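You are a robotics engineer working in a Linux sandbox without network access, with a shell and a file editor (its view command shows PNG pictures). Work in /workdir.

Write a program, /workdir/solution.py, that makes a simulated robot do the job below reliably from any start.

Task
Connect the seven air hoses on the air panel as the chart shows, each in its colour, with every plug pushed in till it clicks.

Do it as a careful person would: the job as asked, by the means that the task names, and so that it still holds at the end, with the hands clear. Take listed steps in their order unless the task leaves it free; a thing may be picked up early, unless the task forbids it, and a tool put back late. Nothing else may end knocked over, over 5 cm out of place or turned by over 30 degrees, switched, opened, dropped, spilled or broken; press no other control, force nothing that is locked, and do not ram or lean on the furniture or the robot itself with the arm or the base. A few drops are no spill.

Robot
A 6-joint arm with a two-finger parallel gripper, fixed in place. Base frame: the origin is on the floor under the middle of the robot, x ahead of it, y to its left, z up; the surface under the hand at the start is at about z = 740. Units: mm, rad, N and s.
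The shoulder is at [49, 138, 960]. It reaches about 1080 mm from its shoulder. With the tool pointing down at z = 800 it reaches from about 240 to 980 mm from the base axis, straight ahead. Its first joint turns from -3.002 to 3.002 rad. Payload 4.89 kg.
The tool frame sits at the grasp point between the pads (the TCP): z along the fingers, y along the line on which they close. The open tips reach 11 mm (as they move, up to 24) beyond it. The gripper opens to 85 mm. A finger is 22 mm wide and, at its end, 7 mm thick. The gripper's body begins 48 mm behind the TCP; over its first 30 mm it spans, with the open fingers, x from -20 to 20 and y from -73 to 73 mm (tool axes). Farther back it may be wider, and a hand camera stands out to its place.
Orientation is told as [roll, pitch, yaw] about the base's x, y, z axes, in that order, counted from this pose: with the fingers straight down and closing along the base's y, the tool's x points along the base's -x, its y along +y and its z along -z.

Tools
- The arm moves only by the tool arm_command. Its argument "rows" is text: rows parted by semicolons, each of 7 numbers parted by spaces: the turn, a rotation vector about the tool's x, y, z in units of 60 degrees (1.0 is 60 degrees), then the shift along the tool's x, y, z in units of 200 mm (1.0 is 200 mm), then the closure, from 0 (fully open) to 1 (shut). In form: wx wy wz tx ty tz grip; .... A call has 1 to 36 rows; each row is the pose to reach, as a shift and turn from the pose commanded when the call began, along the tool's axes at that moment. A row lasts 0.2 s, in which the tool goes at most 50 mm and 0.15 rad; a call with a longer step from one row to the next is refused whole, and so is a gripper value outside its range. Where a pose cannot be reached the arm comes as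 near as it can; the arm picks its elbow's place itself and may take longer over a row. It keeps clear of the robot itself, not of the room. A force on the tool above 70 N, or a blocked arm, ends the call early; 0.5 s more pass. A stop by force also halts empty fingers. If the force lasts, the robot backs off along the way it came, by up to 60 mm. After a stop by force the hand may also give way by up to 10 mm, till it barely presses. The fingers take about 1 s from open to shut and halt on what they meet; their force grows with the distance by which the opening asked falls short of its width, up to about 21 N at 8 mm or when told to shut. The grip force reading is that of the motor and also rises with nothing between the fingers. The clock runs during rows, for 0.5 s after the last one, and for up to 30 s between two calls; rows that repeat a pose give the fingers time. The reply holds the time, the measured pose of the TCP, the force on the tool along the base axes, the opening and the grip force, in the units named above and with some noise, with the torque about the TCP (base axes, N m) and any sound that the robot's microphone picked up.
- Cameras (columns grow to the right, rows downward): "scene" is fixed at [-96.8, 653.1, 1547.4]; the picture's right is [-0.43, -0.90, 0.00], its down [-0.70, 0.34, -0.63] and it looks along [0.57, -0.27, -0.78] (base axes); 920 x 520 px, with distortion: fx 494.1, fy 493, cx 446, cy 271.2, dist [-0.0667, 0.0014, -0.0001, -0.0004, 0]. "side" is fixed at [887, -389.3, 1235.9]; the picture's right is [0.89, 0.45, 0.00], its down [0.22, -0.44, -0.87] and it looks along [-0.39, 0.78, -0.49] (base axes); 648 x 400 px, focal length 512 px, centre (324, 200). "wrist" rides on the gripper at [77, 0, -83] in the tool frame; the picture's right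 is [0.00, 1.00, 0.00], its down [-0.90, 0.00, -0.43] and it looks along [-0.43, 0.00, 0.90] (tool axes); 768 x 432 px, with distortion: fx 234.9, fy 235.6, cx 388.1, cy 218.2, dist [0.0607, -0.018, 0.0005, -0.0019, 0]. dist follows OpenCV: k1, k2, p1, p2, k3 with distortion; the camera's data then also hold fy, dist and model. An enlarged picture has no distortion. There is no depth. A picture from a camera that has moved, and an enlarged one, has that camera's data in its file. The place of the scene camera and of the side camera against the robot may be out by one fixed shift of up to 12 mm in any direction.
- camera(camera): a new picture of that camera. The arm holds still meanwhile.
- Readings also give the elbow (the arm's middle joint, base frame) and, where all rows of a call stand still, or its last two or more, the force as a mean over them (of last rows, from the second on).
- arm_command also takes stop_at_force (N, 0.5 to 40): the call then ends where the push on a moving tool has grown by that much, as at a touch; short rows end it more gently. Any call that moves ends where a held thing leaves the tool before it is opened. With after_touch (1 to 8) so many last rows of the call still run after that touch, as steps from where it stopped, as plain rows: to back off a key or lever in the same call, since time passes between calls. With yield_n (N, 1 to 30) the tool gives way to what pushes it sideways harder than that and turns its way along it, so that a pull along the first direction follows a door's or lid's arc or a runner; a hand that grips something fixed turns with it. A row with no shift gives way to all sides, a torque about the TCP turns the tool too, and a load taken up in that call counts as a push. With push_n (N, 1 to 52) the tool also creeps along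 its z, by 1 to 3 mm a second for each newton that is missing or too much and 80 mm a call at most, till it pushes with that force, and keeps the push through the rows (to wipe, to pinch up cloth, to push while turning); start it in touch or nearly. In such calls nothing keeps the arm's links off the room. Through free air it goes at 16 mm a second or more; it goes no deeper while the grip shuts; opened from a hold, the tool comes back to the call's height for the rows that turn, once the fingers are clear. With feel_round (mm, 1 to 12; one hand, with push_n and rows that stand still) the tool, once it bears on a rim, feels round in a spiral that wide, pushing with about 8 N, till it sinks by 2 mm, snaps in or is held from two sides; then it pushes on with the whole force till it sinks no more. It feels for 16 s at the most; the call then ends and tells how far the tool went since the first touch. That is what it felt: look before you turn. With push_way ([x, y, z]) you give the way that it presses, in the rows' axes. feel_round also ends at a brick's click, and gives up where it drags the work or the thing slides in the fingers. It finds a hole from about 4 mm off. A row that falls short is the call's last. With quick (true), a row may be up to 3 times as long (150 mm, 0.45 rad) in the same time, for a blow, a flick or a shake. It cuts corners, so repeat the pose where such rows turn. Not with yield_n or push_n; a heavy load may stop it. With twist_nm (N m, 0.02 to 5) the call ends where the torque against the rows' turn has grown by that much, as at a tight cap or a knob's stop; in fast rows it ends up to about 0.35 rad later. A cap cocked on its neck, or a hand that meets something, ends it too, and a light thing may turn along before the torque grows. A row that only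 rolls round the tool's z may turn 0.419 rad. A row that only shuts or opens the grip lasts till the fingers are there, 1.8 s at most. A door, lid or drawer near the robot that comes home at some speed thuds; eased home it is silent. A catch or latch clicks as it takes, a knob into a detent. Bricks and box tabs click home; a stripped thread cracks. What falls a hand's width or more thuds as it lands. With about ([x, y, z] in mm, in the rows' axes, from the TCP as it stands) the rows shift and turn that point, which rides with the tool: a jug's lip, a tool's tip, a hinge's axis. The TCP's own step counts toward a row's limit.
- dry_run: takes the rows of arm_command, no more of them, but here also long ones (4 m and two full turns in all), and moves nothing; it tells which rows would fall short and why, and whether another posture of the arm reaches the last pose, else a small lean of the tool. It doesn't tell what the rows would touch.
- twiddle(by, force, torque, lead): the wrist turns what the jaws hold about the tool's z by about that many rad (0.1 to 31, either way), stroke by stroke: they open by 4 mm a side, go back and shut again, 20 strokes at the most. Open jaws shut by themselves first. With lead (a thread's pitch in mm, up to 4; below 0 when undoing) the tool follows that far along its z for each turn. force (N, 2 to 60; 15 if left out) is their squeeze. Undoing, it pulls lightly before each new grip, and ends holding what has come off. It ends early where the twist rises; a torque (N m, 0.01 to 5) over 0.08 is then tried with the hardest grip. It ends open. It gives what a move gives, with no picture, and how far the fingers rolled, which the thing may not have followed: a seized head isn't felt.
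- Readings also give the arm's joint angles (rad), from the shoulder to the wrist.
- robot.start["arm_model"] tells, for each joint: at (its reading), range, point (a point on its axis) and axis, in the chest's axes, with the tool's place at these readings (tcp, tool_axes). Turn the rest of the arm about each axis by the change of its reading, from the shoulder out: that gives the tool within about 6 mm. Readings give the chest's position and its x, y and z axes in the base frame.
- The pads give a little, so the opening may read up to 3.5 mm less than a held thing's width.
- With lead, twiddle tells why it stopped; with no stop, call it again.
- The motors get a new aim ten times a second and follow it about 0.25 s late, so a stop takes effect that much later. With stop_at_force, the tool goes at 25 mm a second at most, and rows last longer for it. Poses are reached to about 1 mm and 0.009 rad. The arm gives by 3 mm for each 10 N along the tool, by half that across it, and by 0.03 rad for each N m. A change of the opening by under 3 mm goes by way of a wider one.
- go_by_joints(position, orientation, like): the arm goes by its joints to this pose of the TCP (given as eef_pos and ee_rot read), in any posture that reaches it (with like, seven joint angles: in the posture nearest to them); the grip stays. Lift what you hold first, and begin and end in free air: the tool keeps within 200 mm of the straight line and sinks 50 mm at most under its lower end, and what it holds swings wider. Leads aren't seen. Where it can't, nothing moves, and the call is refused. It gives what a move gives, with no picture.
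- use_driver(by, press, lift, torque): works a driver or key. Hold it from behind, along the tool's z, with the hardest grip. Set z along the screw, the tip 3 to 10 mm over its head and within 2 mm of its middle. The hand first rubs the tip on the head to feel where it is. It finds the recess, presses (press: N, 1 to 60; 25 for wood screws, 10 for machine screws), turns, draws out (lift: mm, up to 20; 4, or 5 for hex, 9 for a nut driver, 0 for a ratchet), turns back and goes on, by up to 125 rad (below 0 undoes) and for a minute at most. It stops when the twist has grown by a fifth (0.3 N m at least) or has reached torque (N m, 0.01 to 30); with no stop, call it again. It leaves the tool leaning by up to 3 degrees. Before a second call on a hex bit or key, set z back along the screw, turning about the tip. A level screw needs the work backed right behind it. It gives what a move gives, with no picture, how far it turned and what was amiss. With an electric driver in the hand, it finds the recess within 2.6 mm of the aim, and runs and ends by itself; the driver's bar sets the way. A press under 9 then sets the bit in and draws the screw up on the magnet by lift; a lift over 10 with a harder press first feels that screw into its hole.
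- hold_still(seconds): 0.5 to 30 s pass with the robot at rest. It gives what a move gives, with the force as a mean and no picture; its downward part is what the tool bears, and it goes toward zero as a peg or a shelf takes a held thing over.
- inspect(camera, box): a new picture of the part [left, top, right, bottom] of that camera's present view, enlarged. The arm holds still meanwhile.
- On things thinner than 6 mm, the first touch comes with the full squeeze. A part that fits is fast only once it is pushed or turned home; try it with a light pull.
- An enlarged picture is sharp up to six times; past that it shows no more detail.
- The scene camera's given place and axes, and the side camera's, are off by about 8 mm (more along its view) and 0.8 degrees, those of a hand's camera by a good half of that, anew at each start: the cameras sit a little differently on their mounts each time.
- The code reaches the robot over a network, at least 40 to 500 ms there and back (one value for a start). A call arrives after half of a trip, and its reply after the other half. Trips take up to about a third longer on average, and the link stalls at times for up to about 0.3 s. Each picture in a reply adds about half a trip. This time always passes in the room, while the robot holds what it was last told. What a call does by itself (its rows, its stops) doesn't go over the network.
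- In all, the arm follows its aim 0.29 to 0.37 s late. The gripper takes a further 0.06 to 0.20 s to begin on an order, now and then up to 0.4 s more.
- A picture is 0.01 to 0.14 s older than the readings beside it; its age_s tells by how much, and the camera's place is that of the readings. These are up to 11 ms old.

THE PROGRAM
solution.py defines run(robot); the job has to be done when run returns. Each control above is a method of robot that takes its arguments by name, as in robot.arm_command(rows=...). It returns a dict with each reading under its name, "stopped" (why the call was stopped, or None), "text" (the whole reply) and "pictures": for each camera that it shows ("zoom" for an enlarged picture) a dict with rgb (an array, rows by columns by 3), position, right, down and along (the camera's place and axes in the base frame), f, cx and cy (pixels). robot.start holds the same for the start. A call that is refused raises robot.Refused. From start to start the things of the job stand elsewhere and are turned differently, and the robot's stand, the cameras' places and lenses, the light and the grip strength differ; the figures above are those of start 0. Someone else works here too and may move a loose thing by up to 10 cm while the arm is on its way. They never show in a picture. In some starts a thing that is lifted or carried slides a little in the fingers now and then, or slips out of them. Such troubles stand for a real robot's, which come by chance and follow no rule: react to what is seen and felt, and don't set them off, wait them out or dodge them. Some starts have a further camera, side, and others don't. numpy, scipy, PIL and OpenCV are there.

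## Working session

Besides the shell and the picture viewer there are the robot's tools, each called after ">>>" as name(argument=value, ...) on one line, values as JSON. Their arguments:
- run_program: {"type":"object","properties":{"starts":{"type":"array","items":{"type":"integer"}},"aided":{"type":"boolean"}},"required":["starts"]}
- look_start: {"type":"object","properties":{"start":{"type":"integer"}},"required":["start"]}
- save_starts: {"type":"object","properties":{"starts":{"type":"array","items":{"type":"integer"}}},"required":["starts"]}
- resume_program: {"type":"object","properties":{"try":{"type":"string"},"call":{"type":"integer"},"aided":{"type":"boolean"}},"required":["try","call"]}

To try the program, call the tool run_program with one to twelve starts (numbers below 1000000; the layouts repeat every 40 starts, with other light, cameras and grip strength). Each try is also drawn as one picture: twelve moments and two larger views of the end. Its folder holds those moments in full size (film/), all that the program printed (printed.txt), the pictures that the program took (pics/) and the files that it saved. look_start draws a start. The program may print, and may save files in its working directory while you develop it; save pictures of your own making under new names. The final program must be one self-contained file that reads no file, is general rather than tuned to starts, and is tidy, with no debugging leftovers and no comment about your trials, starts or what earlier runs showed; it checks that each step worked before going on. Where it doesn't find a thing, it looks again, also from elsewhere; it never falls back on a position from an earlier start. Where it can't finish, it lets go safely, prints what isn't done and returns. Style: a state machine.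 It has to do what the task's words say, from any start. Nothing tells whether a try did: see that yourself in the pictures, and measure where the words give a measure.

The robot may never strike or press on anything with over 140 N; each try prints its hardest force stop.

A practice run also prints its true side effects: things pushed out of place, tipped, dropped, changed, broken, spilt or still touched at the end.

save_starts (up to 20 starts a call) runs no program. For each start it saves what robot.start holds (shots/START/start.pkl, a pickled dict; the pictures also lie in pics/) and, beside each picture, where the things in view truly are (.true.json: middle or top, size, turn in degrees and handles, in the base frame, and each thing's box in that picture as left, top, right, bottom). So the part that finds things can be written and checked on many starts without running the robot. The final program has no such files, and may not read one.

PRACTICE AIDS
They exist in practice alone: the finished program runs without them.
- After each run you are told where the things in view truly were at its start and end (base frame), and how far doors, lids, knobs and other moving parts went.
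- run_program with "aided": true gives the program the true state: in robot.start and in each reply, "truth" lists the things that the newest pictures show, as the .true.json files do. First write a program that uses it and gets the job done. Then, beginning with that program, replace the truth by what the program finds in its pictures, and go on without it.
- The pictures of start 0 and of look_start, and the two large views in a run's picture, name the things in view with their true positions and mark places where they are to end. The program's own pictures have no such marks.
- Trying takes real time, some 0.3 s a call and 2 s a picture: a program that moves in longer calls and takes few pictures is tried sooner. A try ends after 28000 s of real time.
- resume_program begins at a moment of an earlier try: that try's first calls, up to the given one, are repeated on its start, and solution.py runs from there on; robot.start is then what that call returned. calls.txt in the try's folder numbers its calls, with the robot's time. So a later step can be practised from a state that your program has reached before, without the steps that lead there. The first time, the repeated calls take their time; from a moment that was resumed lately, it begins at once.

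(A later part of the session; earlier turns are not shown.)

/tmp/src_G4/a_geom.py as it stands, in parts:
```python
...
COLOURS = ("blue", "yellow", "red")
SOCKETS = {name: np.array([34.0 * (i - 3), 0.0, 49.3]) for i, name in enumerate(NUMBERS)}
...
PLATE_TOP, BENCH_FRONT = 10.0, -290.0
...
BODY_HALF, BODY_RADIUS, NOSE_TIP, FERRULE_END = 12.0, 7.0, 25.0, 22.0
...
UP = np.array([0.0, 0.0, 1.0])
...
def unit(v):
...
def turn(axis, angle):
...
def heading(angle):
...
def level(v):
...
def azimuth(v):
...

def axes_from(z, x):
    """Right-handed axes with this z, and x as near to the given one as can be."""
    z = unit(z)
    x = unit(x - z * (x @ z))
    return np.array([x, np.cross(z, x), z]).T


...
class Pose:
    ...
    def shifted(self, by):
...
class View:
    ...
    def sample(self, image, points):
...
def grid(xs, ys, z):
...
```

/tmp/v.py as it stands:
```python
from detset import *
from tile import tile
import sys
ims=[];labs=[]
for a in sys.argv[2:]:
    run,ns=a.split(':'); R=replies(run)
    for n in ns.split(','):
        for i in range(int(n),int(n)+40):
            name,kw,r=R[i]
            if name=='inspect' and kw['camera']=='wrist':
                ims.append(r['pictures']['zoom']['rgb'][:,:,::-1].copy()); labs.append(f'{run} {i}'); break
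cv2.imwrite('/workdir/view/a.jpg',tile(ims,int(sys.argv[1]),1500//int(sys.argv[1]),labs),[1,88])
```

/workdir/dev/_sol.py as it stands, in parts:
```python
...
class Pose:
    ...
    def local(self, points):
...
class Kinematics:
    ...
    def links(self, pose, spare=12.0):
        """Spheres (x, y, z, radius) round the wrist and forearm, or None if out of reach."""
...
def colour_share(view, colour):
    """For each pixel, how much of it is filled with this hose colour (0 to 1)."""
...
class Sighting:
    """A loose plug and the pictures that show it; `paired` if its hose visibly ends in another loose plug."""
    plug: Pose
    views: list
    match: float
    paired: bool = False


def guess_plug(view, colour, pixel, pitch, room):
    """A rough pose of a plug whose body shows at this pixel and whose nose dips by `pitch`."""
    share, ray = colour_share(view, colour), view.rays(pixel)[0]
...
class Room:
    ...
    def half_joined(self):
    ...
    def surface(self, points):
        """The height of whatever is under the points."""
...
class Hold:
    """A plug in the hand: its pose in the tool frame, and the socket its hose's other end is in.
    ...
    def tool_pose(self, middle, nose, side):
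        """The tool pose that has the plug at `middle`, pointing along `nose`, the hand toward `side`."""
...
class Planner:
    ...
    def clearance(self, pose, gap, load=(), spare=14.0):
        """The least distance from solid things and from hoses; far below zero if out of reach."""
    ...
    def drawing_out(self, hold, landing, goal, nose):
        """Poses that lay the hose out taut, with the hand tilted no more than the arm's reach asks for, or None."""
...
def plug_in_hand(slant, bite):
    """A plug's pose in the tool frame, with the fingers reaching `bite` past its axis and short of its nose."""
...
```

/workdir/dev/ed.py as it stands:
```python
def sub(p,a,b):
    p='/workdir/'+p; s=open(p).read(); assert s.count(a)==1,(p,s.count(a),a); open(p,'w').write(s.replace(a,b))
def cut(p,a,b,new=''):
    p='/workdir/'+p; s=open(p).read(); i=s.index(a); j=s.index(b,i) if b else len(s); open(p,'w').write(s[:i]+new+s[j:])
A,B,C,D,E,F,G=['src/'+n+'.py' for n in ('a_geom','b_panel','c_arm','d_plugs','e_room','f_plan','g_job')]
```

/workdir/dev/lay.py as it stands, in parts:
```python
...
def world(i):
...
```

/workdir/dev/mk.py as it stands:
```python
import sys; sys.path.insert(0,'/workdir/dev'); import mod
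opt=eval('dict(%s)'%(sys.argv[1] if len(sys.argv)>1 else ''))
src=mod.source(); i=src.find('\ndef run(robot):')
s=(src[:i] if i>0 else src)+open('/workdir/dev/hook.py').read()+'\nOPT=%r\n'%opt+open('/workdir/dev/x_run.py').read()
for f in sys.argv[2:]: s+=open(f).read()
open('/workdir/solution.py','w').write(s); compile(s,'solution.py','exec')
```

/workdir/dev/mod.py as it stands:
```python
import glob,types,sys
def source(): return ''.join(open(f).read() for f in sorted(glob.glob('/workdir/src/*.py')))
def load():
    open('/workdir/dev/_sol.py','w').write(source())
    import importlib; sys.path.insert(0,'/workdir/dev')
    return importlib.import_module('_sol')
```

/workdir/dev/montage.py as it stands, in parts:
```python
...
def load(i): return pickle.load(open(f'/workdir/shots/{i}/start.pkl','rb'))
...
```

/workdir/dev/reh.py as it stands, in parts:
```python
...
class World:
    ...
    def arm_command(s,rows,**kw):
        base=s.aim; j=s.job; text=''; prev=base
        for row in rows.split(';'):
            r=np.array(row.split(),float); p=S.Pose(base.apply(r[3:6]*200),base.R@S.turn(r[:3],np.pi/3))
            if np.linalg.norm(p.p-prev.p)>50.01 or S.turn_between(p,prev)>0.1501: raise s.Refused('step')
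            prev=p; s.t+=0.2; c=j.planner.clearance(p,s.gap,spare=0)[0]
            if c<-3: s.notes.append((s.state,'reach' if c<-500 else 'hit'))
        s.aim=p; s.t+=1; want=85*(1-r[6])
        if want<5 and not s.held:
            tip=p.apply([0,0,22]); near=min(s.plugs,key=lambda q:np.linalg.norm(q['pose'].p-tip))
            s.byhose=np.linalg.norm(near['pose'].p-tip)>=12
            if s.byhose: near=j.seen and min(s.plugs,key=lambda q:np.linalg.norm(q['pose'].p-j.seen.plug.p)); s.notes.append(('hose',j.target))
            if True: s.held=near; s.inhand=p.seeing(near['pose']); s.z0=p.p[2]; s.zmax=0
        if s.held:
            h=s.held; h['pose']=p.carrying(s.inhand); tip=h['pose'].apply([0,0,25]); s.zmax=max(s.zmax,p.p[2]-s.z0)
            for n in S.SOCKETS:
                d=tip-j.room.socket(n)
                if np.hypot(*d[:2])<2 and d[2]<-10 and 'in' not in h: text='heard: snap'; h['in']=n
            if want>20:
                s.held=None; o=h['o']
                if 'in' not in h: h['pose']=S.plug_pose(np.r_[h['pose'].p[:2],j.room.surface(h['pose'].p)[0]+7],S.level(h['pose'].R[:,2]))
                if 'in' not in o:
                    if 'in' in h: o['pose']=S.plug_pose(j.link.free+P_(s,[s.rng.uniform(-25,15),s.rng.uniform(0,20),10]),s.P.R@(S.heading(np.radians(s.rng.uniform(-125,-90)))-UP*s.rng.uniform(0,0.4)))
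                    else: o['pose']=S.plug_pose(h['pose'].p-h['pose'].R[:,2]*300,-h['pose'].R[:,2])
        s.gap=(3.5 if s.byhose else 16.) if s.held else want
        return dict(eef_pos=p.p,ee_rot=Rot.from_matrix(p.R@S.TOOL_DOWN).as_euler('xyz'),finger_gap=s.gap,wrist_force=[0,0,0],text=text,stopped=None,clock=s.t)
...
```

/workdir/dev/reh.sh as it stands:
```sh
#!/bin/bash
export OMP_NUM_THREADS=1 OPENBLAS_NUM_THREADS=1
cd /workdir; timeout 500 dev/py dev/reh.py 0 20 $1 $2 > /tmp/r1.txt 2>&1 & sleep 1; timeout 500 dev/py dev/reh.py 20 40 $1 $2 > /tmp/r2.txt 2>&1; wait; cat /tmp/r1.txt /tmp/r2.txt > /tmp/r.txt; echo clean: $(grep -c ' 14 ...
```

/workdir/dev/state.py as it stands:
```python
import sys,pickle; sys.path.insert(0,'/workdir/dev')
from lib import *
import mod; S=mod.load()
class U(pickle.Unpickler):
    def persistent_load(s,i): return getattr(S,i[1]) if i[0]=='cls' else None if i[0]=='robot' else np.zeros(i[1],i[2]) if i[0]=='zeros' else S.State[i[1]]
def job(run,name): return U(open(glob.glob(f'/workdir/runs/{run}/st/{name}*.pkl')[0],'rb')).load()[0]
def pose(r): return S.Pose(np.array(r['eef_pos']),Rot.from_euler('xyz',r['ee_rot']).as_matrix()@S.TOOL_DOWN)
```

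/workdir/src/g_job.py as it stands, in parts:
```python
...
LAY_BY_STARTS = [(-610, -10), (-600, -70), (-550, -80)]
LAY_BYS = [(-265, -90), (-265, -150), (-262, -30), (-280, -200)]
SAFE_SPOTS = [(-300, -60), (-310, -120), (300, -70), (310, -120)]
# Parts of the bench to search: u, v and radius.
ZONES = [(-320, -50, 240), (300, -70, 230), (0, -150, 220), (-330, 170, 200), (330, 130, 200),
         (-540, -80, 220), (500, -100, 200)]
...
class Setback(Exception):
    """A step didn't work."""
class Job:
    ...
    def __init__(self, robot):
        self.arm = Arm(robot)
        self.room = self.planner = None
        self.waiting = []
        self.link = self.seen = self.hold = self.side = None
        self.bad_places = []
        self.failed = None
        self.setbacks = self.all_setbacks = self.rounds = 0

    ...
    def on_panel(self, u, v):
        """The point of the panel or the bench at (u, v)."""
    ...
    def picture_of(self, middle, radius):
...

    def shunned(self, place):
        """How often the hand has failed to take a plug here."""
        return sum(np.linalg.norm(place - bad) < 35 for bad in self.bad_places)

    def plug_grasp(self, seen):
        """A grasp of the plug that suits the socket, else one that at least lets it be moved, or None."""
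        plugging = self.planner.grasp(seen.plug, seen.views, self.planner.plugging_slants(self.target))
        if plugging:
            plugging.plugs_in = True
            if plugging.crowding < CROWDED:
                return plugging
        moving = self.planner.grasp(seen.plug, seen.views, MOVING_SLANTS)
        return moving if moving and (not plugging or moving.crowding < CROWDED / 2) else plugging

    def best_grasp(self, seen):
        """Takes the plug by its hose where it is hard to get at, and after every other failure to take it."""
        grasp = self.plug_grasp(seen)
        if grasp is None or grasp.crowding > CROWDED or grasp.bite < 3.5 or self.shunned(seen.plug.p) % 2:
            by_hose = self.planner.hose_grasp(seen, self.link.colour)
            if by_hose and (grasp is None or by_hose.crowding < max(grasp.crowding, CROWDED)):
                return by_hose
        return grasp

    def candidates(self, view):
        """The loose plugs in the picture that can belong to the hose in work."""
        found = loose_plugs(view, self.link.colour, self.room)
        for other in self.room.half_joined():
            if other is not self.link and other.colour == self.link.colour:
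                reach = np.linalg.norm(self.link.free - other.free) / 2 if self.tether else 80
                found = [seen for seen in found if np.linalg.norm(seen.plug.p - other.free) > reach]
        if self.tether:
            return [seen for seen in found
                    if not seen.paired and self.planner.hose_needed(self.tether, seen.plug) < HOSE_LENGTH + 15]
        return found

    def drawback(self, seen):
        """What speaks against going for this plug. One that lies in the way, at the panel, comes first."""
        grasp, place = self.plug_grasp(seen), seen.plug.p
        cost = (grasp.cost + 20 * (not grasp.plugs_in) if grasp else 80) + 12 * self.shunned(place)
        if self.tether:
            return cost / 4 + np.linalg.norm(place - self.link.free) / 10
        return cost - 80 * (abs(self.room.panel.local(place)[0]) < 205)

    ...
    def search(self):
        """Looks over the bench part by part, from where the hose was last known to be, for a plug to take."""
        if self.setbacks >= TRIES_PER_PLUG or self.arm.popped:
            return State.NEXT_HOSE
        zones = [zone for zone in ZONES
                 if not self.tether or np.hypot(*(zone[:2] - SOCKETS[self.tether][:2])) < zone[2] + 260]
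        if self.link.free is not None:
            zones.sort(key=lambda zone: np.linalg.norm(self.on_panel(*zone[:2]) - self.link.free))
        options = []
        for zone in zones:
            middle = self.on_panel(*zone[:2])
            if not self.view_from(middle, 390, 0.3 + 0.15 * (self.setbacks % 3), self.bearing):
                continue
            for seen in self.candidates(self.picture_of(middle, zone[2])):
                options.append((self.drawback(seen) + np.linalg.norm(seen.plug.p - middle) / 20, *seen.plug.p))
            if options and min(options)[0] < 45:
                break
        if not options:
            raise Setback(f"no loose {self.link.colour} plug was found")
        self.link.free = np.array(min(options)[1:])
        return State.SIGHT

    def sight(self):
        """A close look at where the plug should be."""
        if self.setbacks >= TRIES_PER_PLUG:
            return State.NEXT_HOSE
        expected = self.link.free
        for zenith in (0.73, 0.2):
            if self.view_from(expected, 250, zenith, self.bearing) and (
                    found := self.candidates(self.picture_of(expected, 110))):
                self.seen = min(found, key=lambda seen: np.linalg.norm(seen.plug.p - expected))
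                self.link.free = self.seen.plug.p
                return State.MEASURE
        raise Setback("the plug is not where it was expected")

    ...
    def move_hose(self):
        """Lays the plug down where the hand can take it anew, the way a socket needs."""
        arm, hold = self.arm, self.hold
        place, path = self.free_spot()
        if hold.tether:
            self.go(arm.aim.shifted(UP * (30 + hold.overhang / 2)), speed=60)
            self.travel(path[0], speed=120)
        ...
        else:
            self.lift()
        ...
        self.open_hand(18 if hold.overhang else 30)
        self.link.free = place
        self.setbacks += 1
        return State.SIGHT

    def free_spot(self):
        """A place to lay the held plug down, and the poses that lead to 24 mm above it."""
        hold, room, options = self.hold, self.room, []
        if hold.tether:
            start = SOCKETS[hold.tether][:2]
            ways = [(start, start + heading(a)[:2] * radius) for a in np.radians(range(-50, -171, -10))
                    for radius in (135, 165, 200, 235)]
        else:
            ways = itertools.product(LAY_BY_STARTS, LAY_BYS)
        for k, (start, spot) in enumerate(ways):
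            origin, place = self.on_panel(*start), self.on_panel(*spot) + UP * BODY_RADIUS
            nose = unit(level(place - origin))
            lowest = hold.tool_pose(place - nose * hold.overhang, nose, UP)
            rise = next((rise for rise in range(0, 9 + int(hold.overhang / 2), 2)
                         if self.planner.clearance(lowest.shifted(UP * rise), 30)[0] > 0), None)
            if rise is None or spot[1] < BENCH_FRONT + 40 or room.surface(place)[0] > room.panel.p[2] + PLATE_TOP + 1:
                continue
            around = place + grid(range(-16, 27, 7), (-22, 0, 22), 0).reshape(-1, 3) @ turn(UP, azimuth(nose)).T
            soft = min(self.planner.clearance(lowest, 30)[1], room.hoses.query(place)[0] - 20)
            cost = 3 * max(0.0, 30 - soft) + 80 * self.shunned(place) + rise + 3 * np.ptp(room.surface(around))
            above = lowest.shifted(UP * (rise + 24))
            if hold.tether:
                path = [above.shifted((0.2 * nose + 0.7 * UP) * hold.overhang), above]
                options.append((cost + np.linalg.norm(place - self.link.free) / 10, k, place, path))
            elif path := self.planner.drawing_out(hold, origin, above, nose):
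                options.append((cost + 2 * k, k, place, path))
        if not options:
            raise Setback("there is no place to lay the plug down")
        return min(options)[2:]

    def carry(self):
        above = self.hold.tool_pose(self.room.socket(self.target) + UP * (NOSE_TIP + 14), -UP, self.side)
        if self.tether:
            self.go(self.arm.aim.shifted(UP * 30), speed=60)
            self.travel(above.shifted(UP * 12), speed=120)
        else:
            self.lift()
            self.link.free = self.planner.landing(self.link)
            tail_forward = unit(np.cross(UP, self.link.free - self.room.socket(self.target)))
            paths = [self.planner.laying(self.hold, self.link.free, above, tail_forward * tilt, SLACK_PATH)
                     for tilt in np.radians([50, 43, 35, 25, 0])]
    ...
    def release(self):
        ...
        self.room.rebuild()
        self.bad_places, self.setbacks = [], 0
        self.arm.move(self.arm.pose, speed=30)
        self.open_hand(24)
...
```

>>> run_program(starts=[87,63,109,94])

```text
start 87: the program ran to its end; ended at 1556 s after 741 calls; force stops 0; side effects: none; picture: runs/025_start87/film.png
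truly, at the start (base frame, mm): blue air hose middle [381.0, 602.0, 745.0]; blue hose plug middle [433.0, 519.0, 747.0], turned -180.0 degrees; blue hose plug middle [464.0, 550.0, 747.0], turned -95.0 degrees; yellow air hose middle [884.0, 99.0, 744.0]; yellow hose plug middle [786.0, 101.0, 747.0], turned 172.0 degrees; yellow hose plug middle [797.0, 144.0, 747.0], turned 161.0 degrees; blue air hose middle [827.0, 0.0, 744.0]; blue hose plug middle [729.0, 2.0, 747.0], turned 170.0 degrees; blue hose plug middle [740.0, 45.0, 747.0], turned 167.0 degrees; yellow air hose middle [221.0, 461.0, 744.0]; yellow hose plug middle [292.0, 392.0, 747.0], turned 158.0 degrees; yellow hose plug middle [315.0, 429.0, 747.0], turned 142.0 degrees; yellow air hose middle [407.0, 649.0, 745.0]; yellow hose plug middle [497.0, 608.0, 747.0], turned -161.0 degrees; yellow hose plug middle [504.0, 650.0, 747.0], turned 123.0 degrees; blue air hose middle [933.0, 160.0, 744.0]
truly, at the end (base frame, mm): blue air hose middle [711.0, 267.0, 880.0]; blue hose plug middle [711.0, 332.0, 801.0], turned -175.0 degrees; blue hose plug middle [649.0, 245.0, 797.0], turned -140.0 degrees; yellow air hose middle [612.0, 356.0, 867.0]; yellow hose plug middle [544.0, 350.0, 797.0], turned 72.0 degrees; yellow hose plug middle [615.0, 429.0, 801.0], turned 5.0 degrees; blue air hose middle [560.0, 395.0, 879.0]; blue hose plug middle [639.0, 405.0, 801.0], turned 65.0 degrees; blue hose plug middle [470.0, 425.0, 797.0], turned -143.0 degrees; yellow air hose middle [578.0, 382.0, 886.0]; yellow hose plug middle [499.0, 395.0, 797.0], turned 44.0 degrees; yellow hose plug middle [663.0, 381.0, 802.0], turned 6.0 degrees; yellow air hose middle [703.0, 281.0, 885.0]; yellow hose plug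 middle [687.0, 356.0, 801.0], turned -114.0 degrees; yellow hose plug middle [676.0, 218.0, 797.0], turned -131.0 degrees; blue air hose middle [602.0, 359.0, 882.0]
plugged 1234567ABCDEFG clock 1555.8 real 1966

start 63: the program ran to its end; ended at 1449 s after 703 calls; force stops 0; side effects: none; picture: runs/025_start63/film.png
truly, at the start (base frame, mm): blue air hose middle [380.0, 784.0, 744.0]; blue hose plug middle [447.0, 713.0, 747.0], turned 151.0 degrees; blue hose plug middle [472.0, 750.0, 747.0], turned 145.0 degrees; yellow air hose middle [860.0, 232.0, 744.0]; yellow hose plug middle [808.0, 315.0, 747.0], turned 116.0 degrees; yellow hose plug middle [849.0, 330.0, 747.0], turned 105.0 degrees; blue air hose middle [803.0, 182.0, 744.0]; blue hose plug middle [717.0, 230.0, 747.0], turned 141.0 degrees; blue hose plug middle [747.0, 263.0, 747.0], turned 138.0 degrees; yellow air hose middle [307.0, 642.0, 744.0]; yellow hose plug middle [364.0, 561.0, 747.0], turned 146.0 degrees; yellow hose plug middle [393.0, 594.0, 747.0], turned 131.0 degrees; yellow air hose middle [489.0, 836.0, 744.0]; yellow hose plug middle [549.0, 757.0, 747.0], turned 149.0 degrees; yellow hose plug middle [577.0, 791.0, 747.0], turned 133.0 degrees; blue air hose middle [984.0, 294.0, 744.0]
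truly, at the end (base frame, mm): blue air hose middle [745.0, 440.0, 878.0]; blue hose plug middle [684.0, 421.0, 797.0], turned 45.0 degrees; blue hose plug middle [747.0, 509.0, 801.0], turned -53.0 degrees; yellow air hose middle [657.0, 531.0, 849.0]; yellow hose plug middle [580.0, 526.0, 797.0], turned 59.0 degrees; yellow hose plug middle [651.0, 605.0, 801.0], turned 136.0 degrees; blue air hose middle [599.0, 567.0, 869.0]; blue hose plug middle [505.0, 601.0, 798.0], turned 115.0 degrees; blue hose plug middle [675.0, 581.0, 801.0], turned 16.0 degrees; yellow air hose middle [749.0, 454.0, 879.0]; yellow hose plug middle [711.0, 394.0, 797.0], turned 78.0 degrees; yellow hose plug middle [723.0, 533.0, 801.0], turned -54.0 degrees; yellow air hose middle [619.0, 548.0, 881.0]; yellow hose plug middle [699.0, 557.0, 802.0], turned -54.0 degrees; yellow hose plug middle [535.0, 571.0, 797.0], turned -135.0 degrees; blue air hose middle [649.0, 533.0, 878.0]
plugged 1234567ABCDEFG clock 1449.4 real 1867

start 109: the program ran to its end; ended at 1482 s after 724 calls; force stops 0; side effects: none; picture: runs/025_start109/film.png
truly, at the start (base frame, mm): blue air hose middle [416.0, 793.0, 744.0]; blue hose plug middle [458.0, 705.0, 747.0], turned 133.0 degrees; blue hose plug middle [493.0, 732.0, 747.0], turned 128.0 degrees; yellow air hose middle [928.0, 216.0, 744.0]; yellow hose plug middle [844.0, 267.0, 747.0], turned 142.0 degrees; yellow hose plug middle [875.0, 298.0, 747.0], turned 132.0 degrees; blue air hose middle [783.0, 162.0, 744.0]; blue hose plug middle [705.0, 222.0, 747.0], turned 133.0 degrees; blue hose plug middle [739.0, 250.0, 747.0], turned 130.0 degrees; yellow air hose middle [322.0, 679.0, 745.0]; yellow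 hose plug middle [335.0, 582.0, 747.0], turned 87.0 degrees; yellow hose plug middle [376.0, 598.0, 747.0], turned 47.0 degrees; yellow air hose middle [503.0, 861.0, 744.0]; yellow hose plug middle [550.0, 773.0, 747.0], turned 140.0 degrees; yellow hose plug middle [583.0, 802.0, 747.0], turned 124.0 degrees; blue air hose middle [992.0, 306.0, 744.0]
truly, at the end (base frame, mm): blue air hose middle [745.0, 445.0, 881.0]; blue hose plug middle [747.0, 509.0, 801.0], turned -174.0 degrees; blue hose plug middle [684.0, 422.0, 798.0], turned -135.0 degrees; yellow air hose middle [657.0, 534.0, 847.0]; yellow hose plug middle [580.0, 526.0, 798.0], turned 104.0 degrees; yellow hose plug middle [651.0, 605.0, 801.0], turned 135.0 degrees; blue air hose middle [592.0, 578.0, 882.0]; blue hose plug middle [505.0, 601.0, 798.0], turned 17.0 degrees; blue hose plug middle [675.0, 581.0, 801.0], turned -34.0 degrees; yellow air hose middle [733.0, 457.0, 886.0]; yellow hose plug middle [723.0, 533.0, 801.0], turned -54.0 degrees; yellow hose plug middle [712.0, 395.0, 798.0], turned -133.0 degrees; yellow air hose middle [622.0, 548.0, 880.0]; yellow hose plug middle [699.0, 557.0, 801.0], turned -96.0 degrees; yellow hose plug middle [535.0, 572.0, 798.0], turned -101.0 degrees; blue air hose middle [645.0, 535.0, 880.0]
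plugged 1234567ABCDEFG clock 1482.3 real 1900

start 94: the program ran to its end; ended at 1265 s after 622 calls; force stops 0; side effects: none; picture: runs/025_start94/film.png
truly, at the start (base frame, mm): blue air hose middle [377.0, 661.0, 744.0]; blue hose plug middle [431.0, 580.0, 747.0], turned 141.0 degrees; blue hose plug middle [462.0, 611.0, 747.0], turned 136.0 degrees; yellow air hose middle [849.0, 98.0, 744.0]; yellow hose plug middle [774.0, 160.0, 747.0], turned 134.0 degrees; yellow hose plug middle [809.0, 187.0, 747.0], turned 123.0 degrees; blue air hose middle [751.0, 60.0, 744.0]; blue hose plug middle [668.0, 113.0, 747.0], turned 138.0 degrees; blue hose plug middle [699.0, 144.0, 747.0], turned 135.0 degrees; yellow air hose middle [255.0, 544.0, 744.0]; yellow hose plug middle [316.0, 466.0, 747.0], turned 149.0 degrees; yellow hose plug middle [344.0, 500.0, 747.0], turned 134.0 degrees; yellow air hose middle [456.0, 788.0, 744.0]; yellow hose plug middle [492.0, 697.0, 747.0], turned 133.0 degrees; yellow hose plug middle [528.0, 722.0, 747.0], turned 118.0 degrees; blue air hose middle [954.0, 257.0, 744.0]
truly, at the end (base frame, mm): blue air hose middle [700.0, 338.0, 884.0]; blue hose plug middle [649.0, 315.0, 797.0], turned 50.0 degrees; blue hose plug middle [711.0, 403.0, 801.0], turned 66.0 degrees; yellow air hose middle [616.0, 425.0, 863.0]; yellow hose plug middle [544.0, 420.0, 797.0], turned 48.0 degrees; yellow hose plug middle [615.0, 499.0, 801.0], turned 65.0 degrees; blue air hose middle [563.0, 454.0, 865.0]; blue hose plug middle [639.0, 475.0, 801.0], turned -54.0 degrees; blue hose plug middle [470.0, 495.0, 797.0], turned -136.0 degrees; yellow air hose middle [703.0, 350.0, 886.0]; yellow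 hose plug middle [676.0, 289.0, 797.0], turned 42.0 degrees; yellow hose plug middle [687.0, 427.0, 801.0], turned -54.0 degrees; yellow air hose middle [583.0, 444.0, 881.0]; yellow hose plug middle [663.0, 451.0, 802.0], turned -54.0 degrees; yellow hose plug middle [500.0, 466.0, 798.0], turned -87.0 degrees; blue air hose middle [626.0, 427.0, 871.0]
plugged 1234567ABCDEFG clock 1264.5 real 1664
```

```bash
cd /workdir; python3 dev/tr.py 025 | grep -v staged | cut -c1-190; ls runs/025*/lay*.jpg | wc -l; python3 dev/tile.py view/a.jpg 8 190 runs/025*/lay*.jpg
```

```text
025_start109 pokes 11111111112111
025_start63 pokes 11111111111111
025_start87 pokes 11111111111111
  [549] NOTE_END 1D :: the plug is not where it was expected
025_start94 pokes 12111211112212
47
```

View /workdir/view/a.jpg

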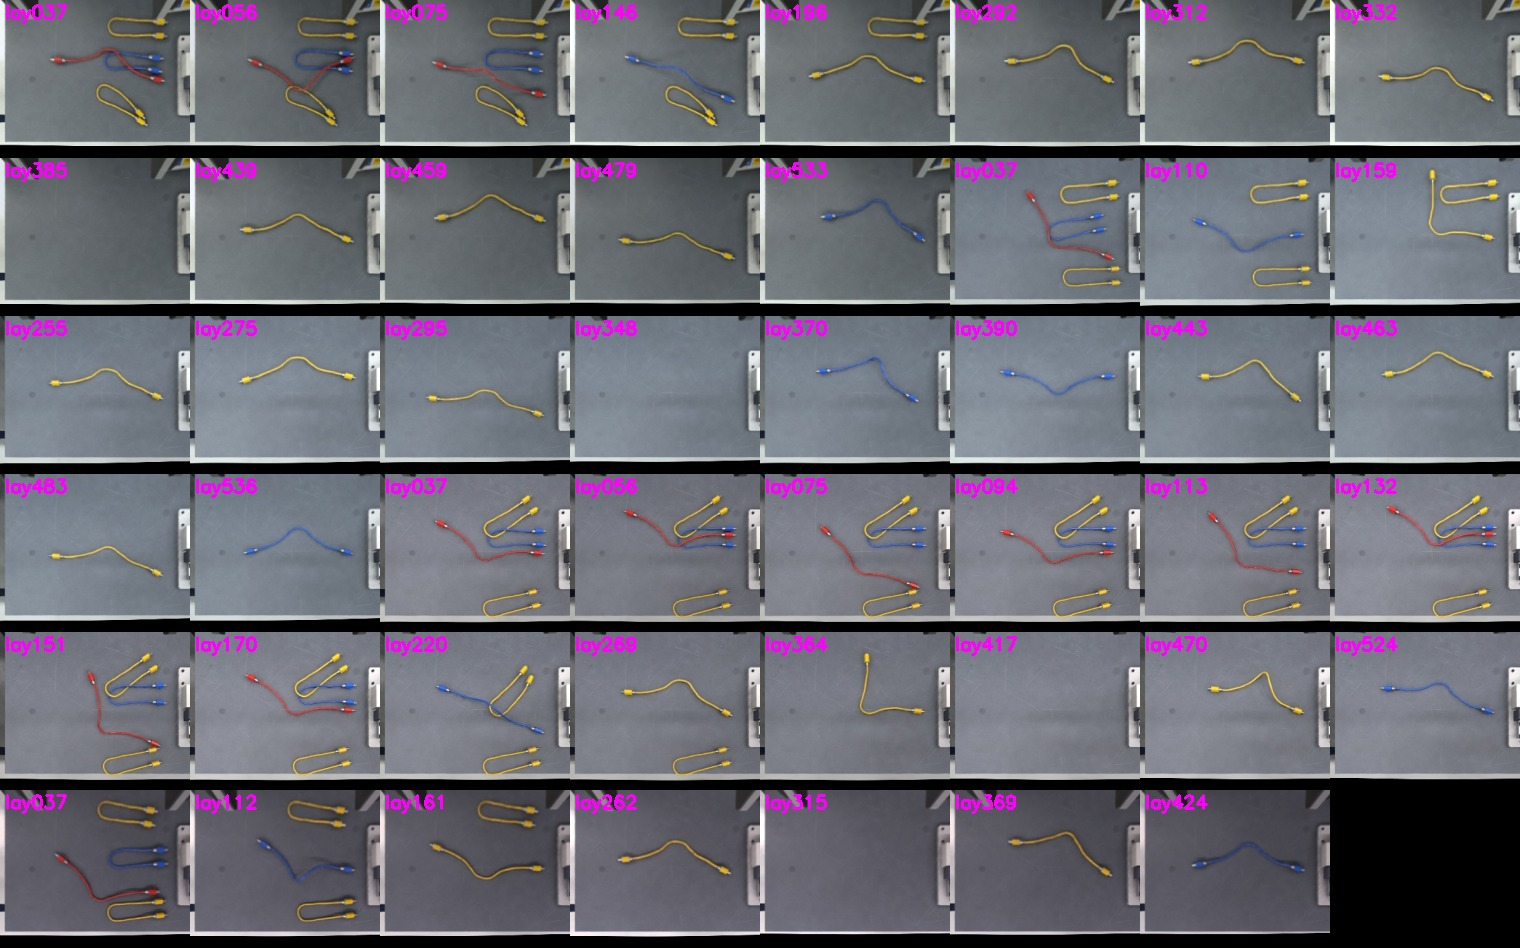

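```bash
cd /workdir; f(){ grep -v "press\|check\|SIGHT\|MEASURE\|located\|MOVE_HOSE\|   bite" runs/$1/log.txt | sed -n "/$2/,/CARRY/p" | head -$3 | sed 's/t=.* real=[0-9]* //' | cut -c1-110; echo; }; f 025_start87 "SEARCH 7G" 20; f 025_start109 "SEARCH 4B" 11; f 025_start63 "SEARCH 2C" 11; grep -A12 "LET_GO" runs/025_start94/log.txt | grep -v located | cut -c1-120 | head -24
```

```text
[16] SEARCH 7G 
[22] GRASP 7G (-277.9 -126.6 7.1) yaw 20 pitch -0 m0.98
   forced True 19
   grasp gap 18 bite 7.0 crowding 0.00 overhang 38.0 cost 1.2 False
[41] GRASP 7G (-266.8 -89.7 7.0) yaw -6 pitch -0 m0.98
   grasp gap 18 bite 7.0 crowding 0.00 overhang 38.0 cost 1.2 False
[60] GRASP 7G (-262.6 -31.8 6.5) yaw 4 pitch 8 m0.87
   grasp gap 18 bite 7.0 crowding 0.23 overhang 86.0 cost 8.0 False
[79] GRASP 7G (-279.1 -190.3 7.0) yaw -20 pitch 0 m0.97
   grasp gap 18 bite 6.5 crowding 0.00 overhang 38.0 cost 1.4 False
[98] GRASP 7G (-268.6 -87.8 7.0) yaw 1 pitch -0 m0.94
   grasp gap 18 bite 9.5 crowding 0.00 overhang 38.0 cost 1.2 False
[117] GRASP 7G (-272.0 -148.1 7.0) yaw -6 pitch -1 m0.93
   grasp gap 18 bite 6.0 crowding 0.00 overhang 38.0 cost 1.6 False
[136] GRASP 7G (-262.5 -30.4 7.2) yaw 5 pitch 6 m0.94
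   grasp gap 18 bite 9.0 crowding 0.00 overhang 86.0 cost 0.4 False
[155] GRASP 7G (-276.3 -190.4 6.1) yaw -23 pitch 0 m0.71
   grasp gap 18 bite 10.0 crowding 0.00 overhang 50.0 cost 0.0 False
[170] NEXT_HOSE 7G 
[170] SEARCH 7G 

[270] SEARCH 4B 
[277] GRASP 4B (-260.0 47.0 6.5) yaw -4 pitch -0 m0.98
   forced True 19
   grasp gap 18 bite 6.5 crowding 0.00 overhang 38.0 cost 2.4 False
[296] GRASP 4B (-266.6 -88.7 7.0) yaw -26 pitch 0 m0.91
   grasp gap 32 bite 6.0 crowding 0.00 overhang 0.0 cost 1.6 False
[316] GRASP 4B (-265.7 -30.7 6.3) yaw -22 pitch -7 m0.96
   grasp gap 32 bite 6.0 crowding 0.00 overhang 0.0 cost 1.6 False
[336] GRASP 4B (-268.2 -145.8 7.6) yaw -31 pitch -1 m1.00
   grasp gap 32 bite 6.0 crowding 0.00 overhang 0.0 cost 3.1 True
[343] CARRY 4B held [-0.75 -0.   24.41] slant 49 gap 14.9

[419] SEARCH 2C 
[427] GRASP 2C (267.8 -56.3 7.4) yaw 160 pitch -0 m0.94
   forced True 19
   grasp gap 18 bite 7.0 crowding 0.00 overhang 38.0 cost 1.2 False
[447] GRASP 2C (-272.8 -95.4 6.4) yaw -38 pitch -0 m0.93
   grasp gap 32 bite 6.0 crowding 0.00 overhang 0.0 cost 1.6 False
[467] GRASP 2C (-267.2 -23.5 6.8) yaw -26 pitch -2 m0.98
   grasp gap 32 bite 6.0 crowding 0.00 overhang 0.0 cost 1.6 False
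[487] GRASP 2C (-268.9 -150.8 7.0) yaw -28 pitch 2 m1.00
   grasp gap 32 bite 6.0 crowding 0.00 overhang 0.0 cost 3.3 True
[494] CARRY 2C held [-0.89  0.   24.43] slant 45 gap 16.1

[308] t=629 real=834 LET_GO 3A held [ 2.66 -0.   18.86] slant 90 gap 3.5
[315] t=652 real=868 SEARCH 3A 
[317] t=658 real=876 SIGHT 3A 
[319] t=663 real=882 MEASURE 3A 
[321] t=666 real=887 GRASP 3A (378.0 -158.1 6.2) yaw -1 pitch -2 m0.96
   grasp gap 32 bite 6.0 crowding 0.00 overhang 0.0 cost 1.6 True
   bite 6.0 [-0.5 -0.1  0.7]
[328] t=681 real=905 CARRY 3A held [-1.86 -0.   25.2 ] slant 45 gap 16.0
[332] t=701 real=945 INSERT 3A held [-1.86 -0.   25.2 ] slant 45 gap 16.0
   press 13 [ 0.6  1.7 13.2] [-0.1  0.8  0.3] False
   press 6 [0.1 0.7 6.1] [-0.5  0.2 -0.6] False
--
[512] t=1077 real=1458 LET_GO 4B held [ 3.03  0.   15.64] slant 90 gap 3.5
[515] t=1082 real=1462 SEARCH 4B 
[518] t=1087 real=1466 SIGHT 4B 
[520] t=1090 real=1468 MEASURE 4B 
[522] t=1094 real=1472 GRASP 4B (75.5 -216.9 10.0) yaw -88 pitch 19 m0.87
   grasp gap 18 bite 8.5 crowding 0.00 overhang 74.0 cost 0.6 False
   bite 7.4 [ 0.1 -0.8 -0.6]
[528] t=1105 real=1478 MOVE_HOSE 4B held [ 2.4  -0.   16.45] slant 90 gap 3.3
[534] t=1118 real=1500 SIGHT 4B 
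[537] t=1123 real=1505 MEASURE 4B 
[539] t=1127 real=1509 GRASP 4B (16.2 -216.9 10.3) yaw -109 pitch 19 m0.95
```

```bash
cd /workdir; dev/py - <<'EOF'
from ed import *
sub(G,"LAY_BYS = [(-265, -90), (-265, -150), (-262, -30), (-280, -200)]","LAY_BYS = [(-265, v) for v in (-90, -115, -65, -140, -40, -165, -190)]")
sub(G,"        self.link = self.seen = self.hold = self.side = None\n        self.bad_places = []\n","        self.link = self.seen = self.hold = self.side = self.survey = None\n        self.bad_places, self.left_places = [], []\n")
sub(G,"        self.bad_places, self.setbacks = [], 0\n","        self.bad_places, self.left_places, self.setbacks = [], [], 0\n")
sub(G,'''            for seen in self.candidates(self.picture_of(middle, zone[2])):
''','''            view = self.picture_of(middle, zone[2])
            if zone is ZONES[0]:
                self.survey = view
            for seen in self.candidates(view):
''')
sub(G,"# Parts of the bench to search: u, v and radius.","# Parts of the bench to search: u, v and radius. The first one takes in the lay-bys.")
sub(G,'''        self.link.free = place
        self.setbacks += 1
''','''        self.left_places += [self.link.free]
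        self.bad_places, self.link.free = self.bad_places[:-1], place
        self.setbacks += 1
''')
cut(G,"    def free_spot(self):","    def carry(self):",'''    def free_spot(self):
        """A place to lay the held plug down, and the poses that lead to 24 mm above it."""
        hold, room, options = self.hold, self.room, []
        if hold.tether:
            start = SOCKETS[hold.tether][:2]
            ways = [(start, start + heading(a)[:2] * radius) for a in np.radians(range(-50, -171, -10))
                    for radius in (135, 165, 200, 235)]
        else:
            ways = itertools.product(LAY_BY_STARTS, LAY_BYS)
        for k, (start, spot) in enumerate(ways):
            origin, place = self.on_panel(*start), self.on_panel(*spot) + UP * BODY_RADIUS
            nose = unit(level(place - origin))
            lowest = hold.tool_pose(place - nose * hold.overhang, nose, UP)
            rise = next((rise for rise in range(0, 9 + int(hold.overhang / 2), 2)
                         if self.planner.clearance(lowest.shifted(UP * rise), 30)[0] > 0), None)
            if rise is None or spot[1] < BENCH_FRONT + 40 or room.surface(place)[0] > room.panel.p[2] + PLATE_TOP + 1:
                continue
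            soft = min(self.planner.clearance(lowest, 30)[1], room.hoses.query(place)[0] - 20)
            cost = 3 * max(0.0, 30 - soft) + rise + self.spot_cost(place, nose)
            cost += np.linalg.norm(place - self.link.free) / 10 if hold.tether else k
            options.append((cost, k, origin, place, nose, lowest.shifted(UP * (rise + 24))))
        for _, _, origin, place, nose, above in sorted(options):
            if hold.tether:
                return place, [above.shifted((0.2 * nose + 0.7 * UP) * hold.overhang), above]
            if path := self.planner.drawing_out(hold, origin, above, nose):
                return place, path
        raise Setback("there is no place to lay the plug down")

    def spot_cost(self, place, nose):
        """What speaks against a plug lying here: earlier tries, steps and hoses beside it, and the arm's reach."""
        around = place + grid(range(-16, 27, 7), (-22, 0, 22), 0).reshape(-1, 3) @ turn(UP, azimuth(nose)).T
        cost = 80 * nearby(place, self.bad_places + self.left_places) + 3 * np.ptp(self.room.surface(around))
        if self.hold.tether:
            return cost
        if self.survey:
            patch = place + grid(range(-40, 41, 4), range(-40, 41, 4), 0)
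            cost += 300 * sum(self.survey.sample(colour_share(self.survey, colour), patch).mean()
                              for colour in COLOURS if colour != self.link.colour)
        plugging = Hold(plug_in_hand(np.radians(45), 6.0))
        poses = [plugging.tool_pose(place, turn(UP, swing) @ nose, UP) for swing in (-0.5, -0.25, 0, 0.25)]
        return cost + 10 * sum(self.arm.kinematics.links(pose, 14.0) is None for pose in poses)

''')
cut(G,"    def shunned(self, place):","    def plug_grasp","")
sub(G,"self.shunned(seen.plug.p) % 2","nearby(seen.plug.p, self.bad_places) % 2")
sub(G,"12 * self.shunned(place)","12 * nearby(place, self.bad_places)")
sub(A,"def axes_from(z, x):",'''def nearby(place, others):
    """How many of the other places lie within a plug's length of this one."""
    return sum(np.linalg.norm(place - other) < 35 for other in others)


def axes_from(z, x):''')
EOF
sed -i 's/lie within a plug.s length of this one/lie close to this one/' src/a_geom.py
grep -n "shunned" src/*.py dev/*.py; dev/py /tmp/v.py 2 025_start87:544 2>&1 | tail -2; grep -v "press\|check" runs/025_start87/log.txt | grep -A3 "NOTE_END 1D\|SIGHT 1D" | tail -12 | cut -c1-120
```

```text
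dev/_sol.py:1367:    def shunned(self, place):
dev/_sol.py:1384:        if grasp is None or grasp.crowding > CROWDED or grasp.bite < 3.5 or self.shunned(seen.plug.p) % 2:
dev/_sol.py:1405:        cost = (grasp.cost + 20 * (not grasp.plugs_in) if grasp else 80) + 12 * self.shunned(place)
dev/_sol.py:1604:            cost = 3 * max(0.0, 30 - soft) + 80 * self.shunned(place) + rise + 3 * np.ptp(room.surface(around))
[554] t=1226 real=1619 RECOVER 1D 
   free [-177. -240.    0.]
--
[639] t=1369 real=1765 SIGHT 1D 
[642] t=1374 real=1768 MEASURE 1D 
   located ('(-108.8 -225.8 8.7) yaw -117 pitch 9', np.float64(0.94))
[644] t=1377 real=1771 GRASP 1D (-108.8 -225.8 8.7) yaw -117 pitch 9 m0.94
--
[657] t=1404 real=1816 SIGHT 1D 
[660] t=1410 real=1821 MEASURE 1D 
   located ('(-268.1 -90.1 9.2) yaw 170 pitch 10', np.float64(0.87))
[662] t=1414 real=1825 GRASP 1D (-268.1 -90.1 9.2) yaw 170 pitch 10 m0.87
```

```bash
cd /workdir; sleep 20; dev/py /tmp/v.py 2 025_start87:549,552 2>&1 | tail -2; sed -i 's/heading(np.radians(s.rng.uniform(-125,-90)))/heading(np.radians(s.rng.uniform(-125,-90)))/; s/S.level(h\[.pose.\].R\[:,2\]))$/S.turn(UP,s.rng.uniform(-0.45,0.3))@S.level(h["pose"].R[:,2]))/' dev/reh.py; timeout 520 dev/reh.sh 3 0.5 2>&1 | cut -c1-170; grep -o " -[0-9]*/-[0-9]*" /tmp/r.txt | sort | uniq -c | tr '\n' ' '; grep -o "moves[0-9]*" /tmp/r.txt | sort | uniq -c | tr '\n' ' '
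```

```text
clean: 34
5 [-317. -724.] 12 t1329 cpu39 moves2 -90/-610 -90/-610 [] GRASP: the hand can't get at the plug   ^ GRASP1 [307.  24. 150.] GRASP: the hand can't get at the plug   ^ GRA
11 [-309. -652.] 14 t820 cpu12 moves2 -90/-610 -90/-610 [('hose', '1')]
22 [-276. -712.] 14 t831 cpu14 moves3 -90/-610 -90/-610 -90/-610 [('hose', '4')]
24 [-302. -752.] 14 t889 cpu15 moves4 -115/-610 -115/-610 -115/-610 -115/-610 [('hose', '1')]
32 [-391. -675.] 14 t846 cpu18 moves3 -90/-610 -90/-610 -90/-610 [('hose', '1')]
35 [-385. -696.] 14 t884 cpu18 moves4 -90/-610 -90/-610 -90/-610 -90/-610 [('hose', '4')]
      9  -115/-610       2  -140/-610       2  -165/-600       1  -190/-600       2  -190/-610      57  -90/-610       5 moves0      10 moves1      13 moves2      10 moves3       2 moves4 
```

View /workdir/view/a.jpg

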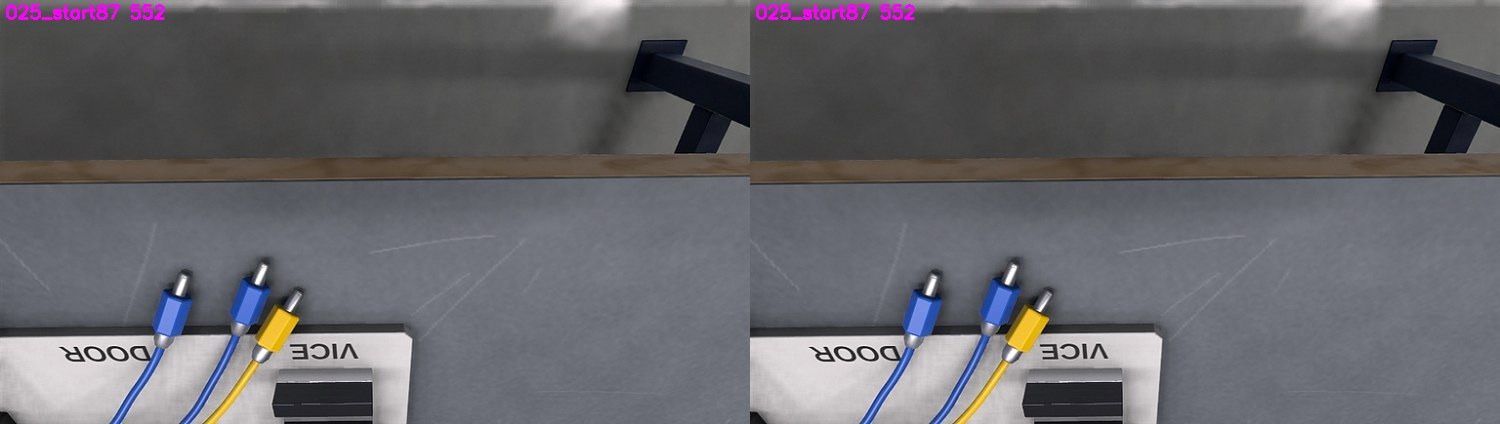

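```bash
cd /workdir; dev/py - <<'EOF'
from ed import *
cut(G,"        for other in self.room.half_joined():\n            if other is not self.link","        if self.tether:\n            return [seen for",'''        for other in self.room.half_joined():
            if found and other is not self.link and other.colour == self.link.colour:
                nearest = min(found, key=lambda seen: seen.distance(other.free))
                if nearest.distance(other.free) < min(80, nearest.distance(self.link.free) if self.tether else 80):
                    found = [seen for seen in found if seen is not nearest]
''')
sub(D,"    paired: bool = False\n",'''    paired: bool = False

    def distance(self, point):
        return float(np.linalg.norm(self.plug.p - point))
''')
sub(G,"np.linalg.norm(seen.plug.p - middle) / 20","seen.distance(middle) / 20")
sub(G,"np.linalg.norm(seen.plug.p - expected))","seen.distance(expected))")
EOF
dev/py - <<'EOF'
from state import *
from lay import world
import re,os
TRUE=pickle.load(open('/workdir/dev/plugs_true.pkl','rb'))
for run in sorted(os.listdir('/workdir/runs')):
    if run[:3] not in ('019','021','022','024','025'): continue
    i=int(run.split('start')[1])%40; P=world(i).room.panel; T=np.array([P.local(t[1])[:2] for t in TRUE[i]]); seen=set(); out=[]
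    for l in open(f'/workdir/runs/{run}/log.txt'):
        m=re.match(r'\[(\d+)\].* GRASP (\w+) \(([-\d.]+) ([-\d.]+)',l)
        if m and m[2] not in seen:
            seen.add(m[2]); d=np.linalg.norm(T-[float(m[3]),float(m[4])],axis=1).min()
            if d>8: out.append(f'{m[2]}:{d:.0f}')
    if out: print(run,len(T),*out)
EOF
```

```text
019_start49 12 7G:57 6E:9 5F:9 4B:9 3A:8 1D:10
019_start56 12 7G:45 6E:13 5F:12 4B:12 3A:12 2C:19 1D:14
019_start64 12 7G:46 6E:13 5F:13
019_start69 12 7G:44 6E:22 5F:36 4B:20 3A:29 2C:85 1D:14
021_start104 12 7G:45 6E:13 5F:13 4B:12 3A:11 2C:10
021_start41 12 7G:58
021_start43 12 7G:31 6E:20 5F:20 4B:36 3A:22 2C:22 1D:22
021_start45 12 7G:35 6E:18 5F:18 4B:19 3A:21 2C:15 1D:20
021_start62 12 7G:81 6E:13 5F:21
021_start63 12 7G:48 6E:9 5F:10 4B:9 3A:8 1D:9
021_start68 12 7G:51
021_start77 12 7G:8 5F:21 4B:21 3A:21 2C:20 1D:20
022_start104 12 7G:45 6E:12 5F:26 4B:12 3A:10 2C:10
022_start41 12 7G:58 6E:12 3A:11 1D:9
022_start62 12 7G:81 6E:13 5F:37 4B:13 3A:15 2C:15 1D:16
022_start77 12 7G:55 6E:14 5F:21 4B:20 3A:21 2C:21 1D:22
024_start82 12 7G:73 6E:11 5F:11 4B:11 3A:10 2C:10 1D:9
024_start84 12 7G:45 5F:9
024_start86 12 7G:78 6E:10 5F:11 4B:10 3A:11 2C:11 1D:11
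024_start87 12 7G:72 6E:22 5F:38 4B:39 3A:20 1D:19
024_start90 12 7G:29 6E:22 5F:22 4B:22 3A:22 2C:23 1D:20
024_start91 12 7G:48 5F:15 1D:13
024_start92 12 7G:54 6E:21 5F:21 4B:21 3A:20 2C:19 1D:20
024_start93 12 7G:69 6E:9
025_start109 12 7G:45 6E:17 5F:69 4B:21 3A:31 2C:8 1D:13
025_start63 12 7G:48 6E:8 5F:10 4B:9 3A:8 1D:8
025_start87 12 7G:72 6E:18 5F:41 4B:22 3A:20 2C:20 1D:19
025_start94 12 7G:47 6E:12 5F:13 4B:13 3A:11 2C:15 1D:12
```

```bash
cd /workdir; python3 dev/mk.py "watch=('RECOVER','FINISH'),cams=('side','scene'),trouble=10,real=2600"; timeout 100 dev/py dev/reh.py 3 4 1 0 | tail -9 | head -3 | cut -c1-100
```

```text
SIGHT2 [  30. -162.   93.]
MEASURE2 [-135. -283.  159.]
GRASP2 [ -94. -212.  142.]
```

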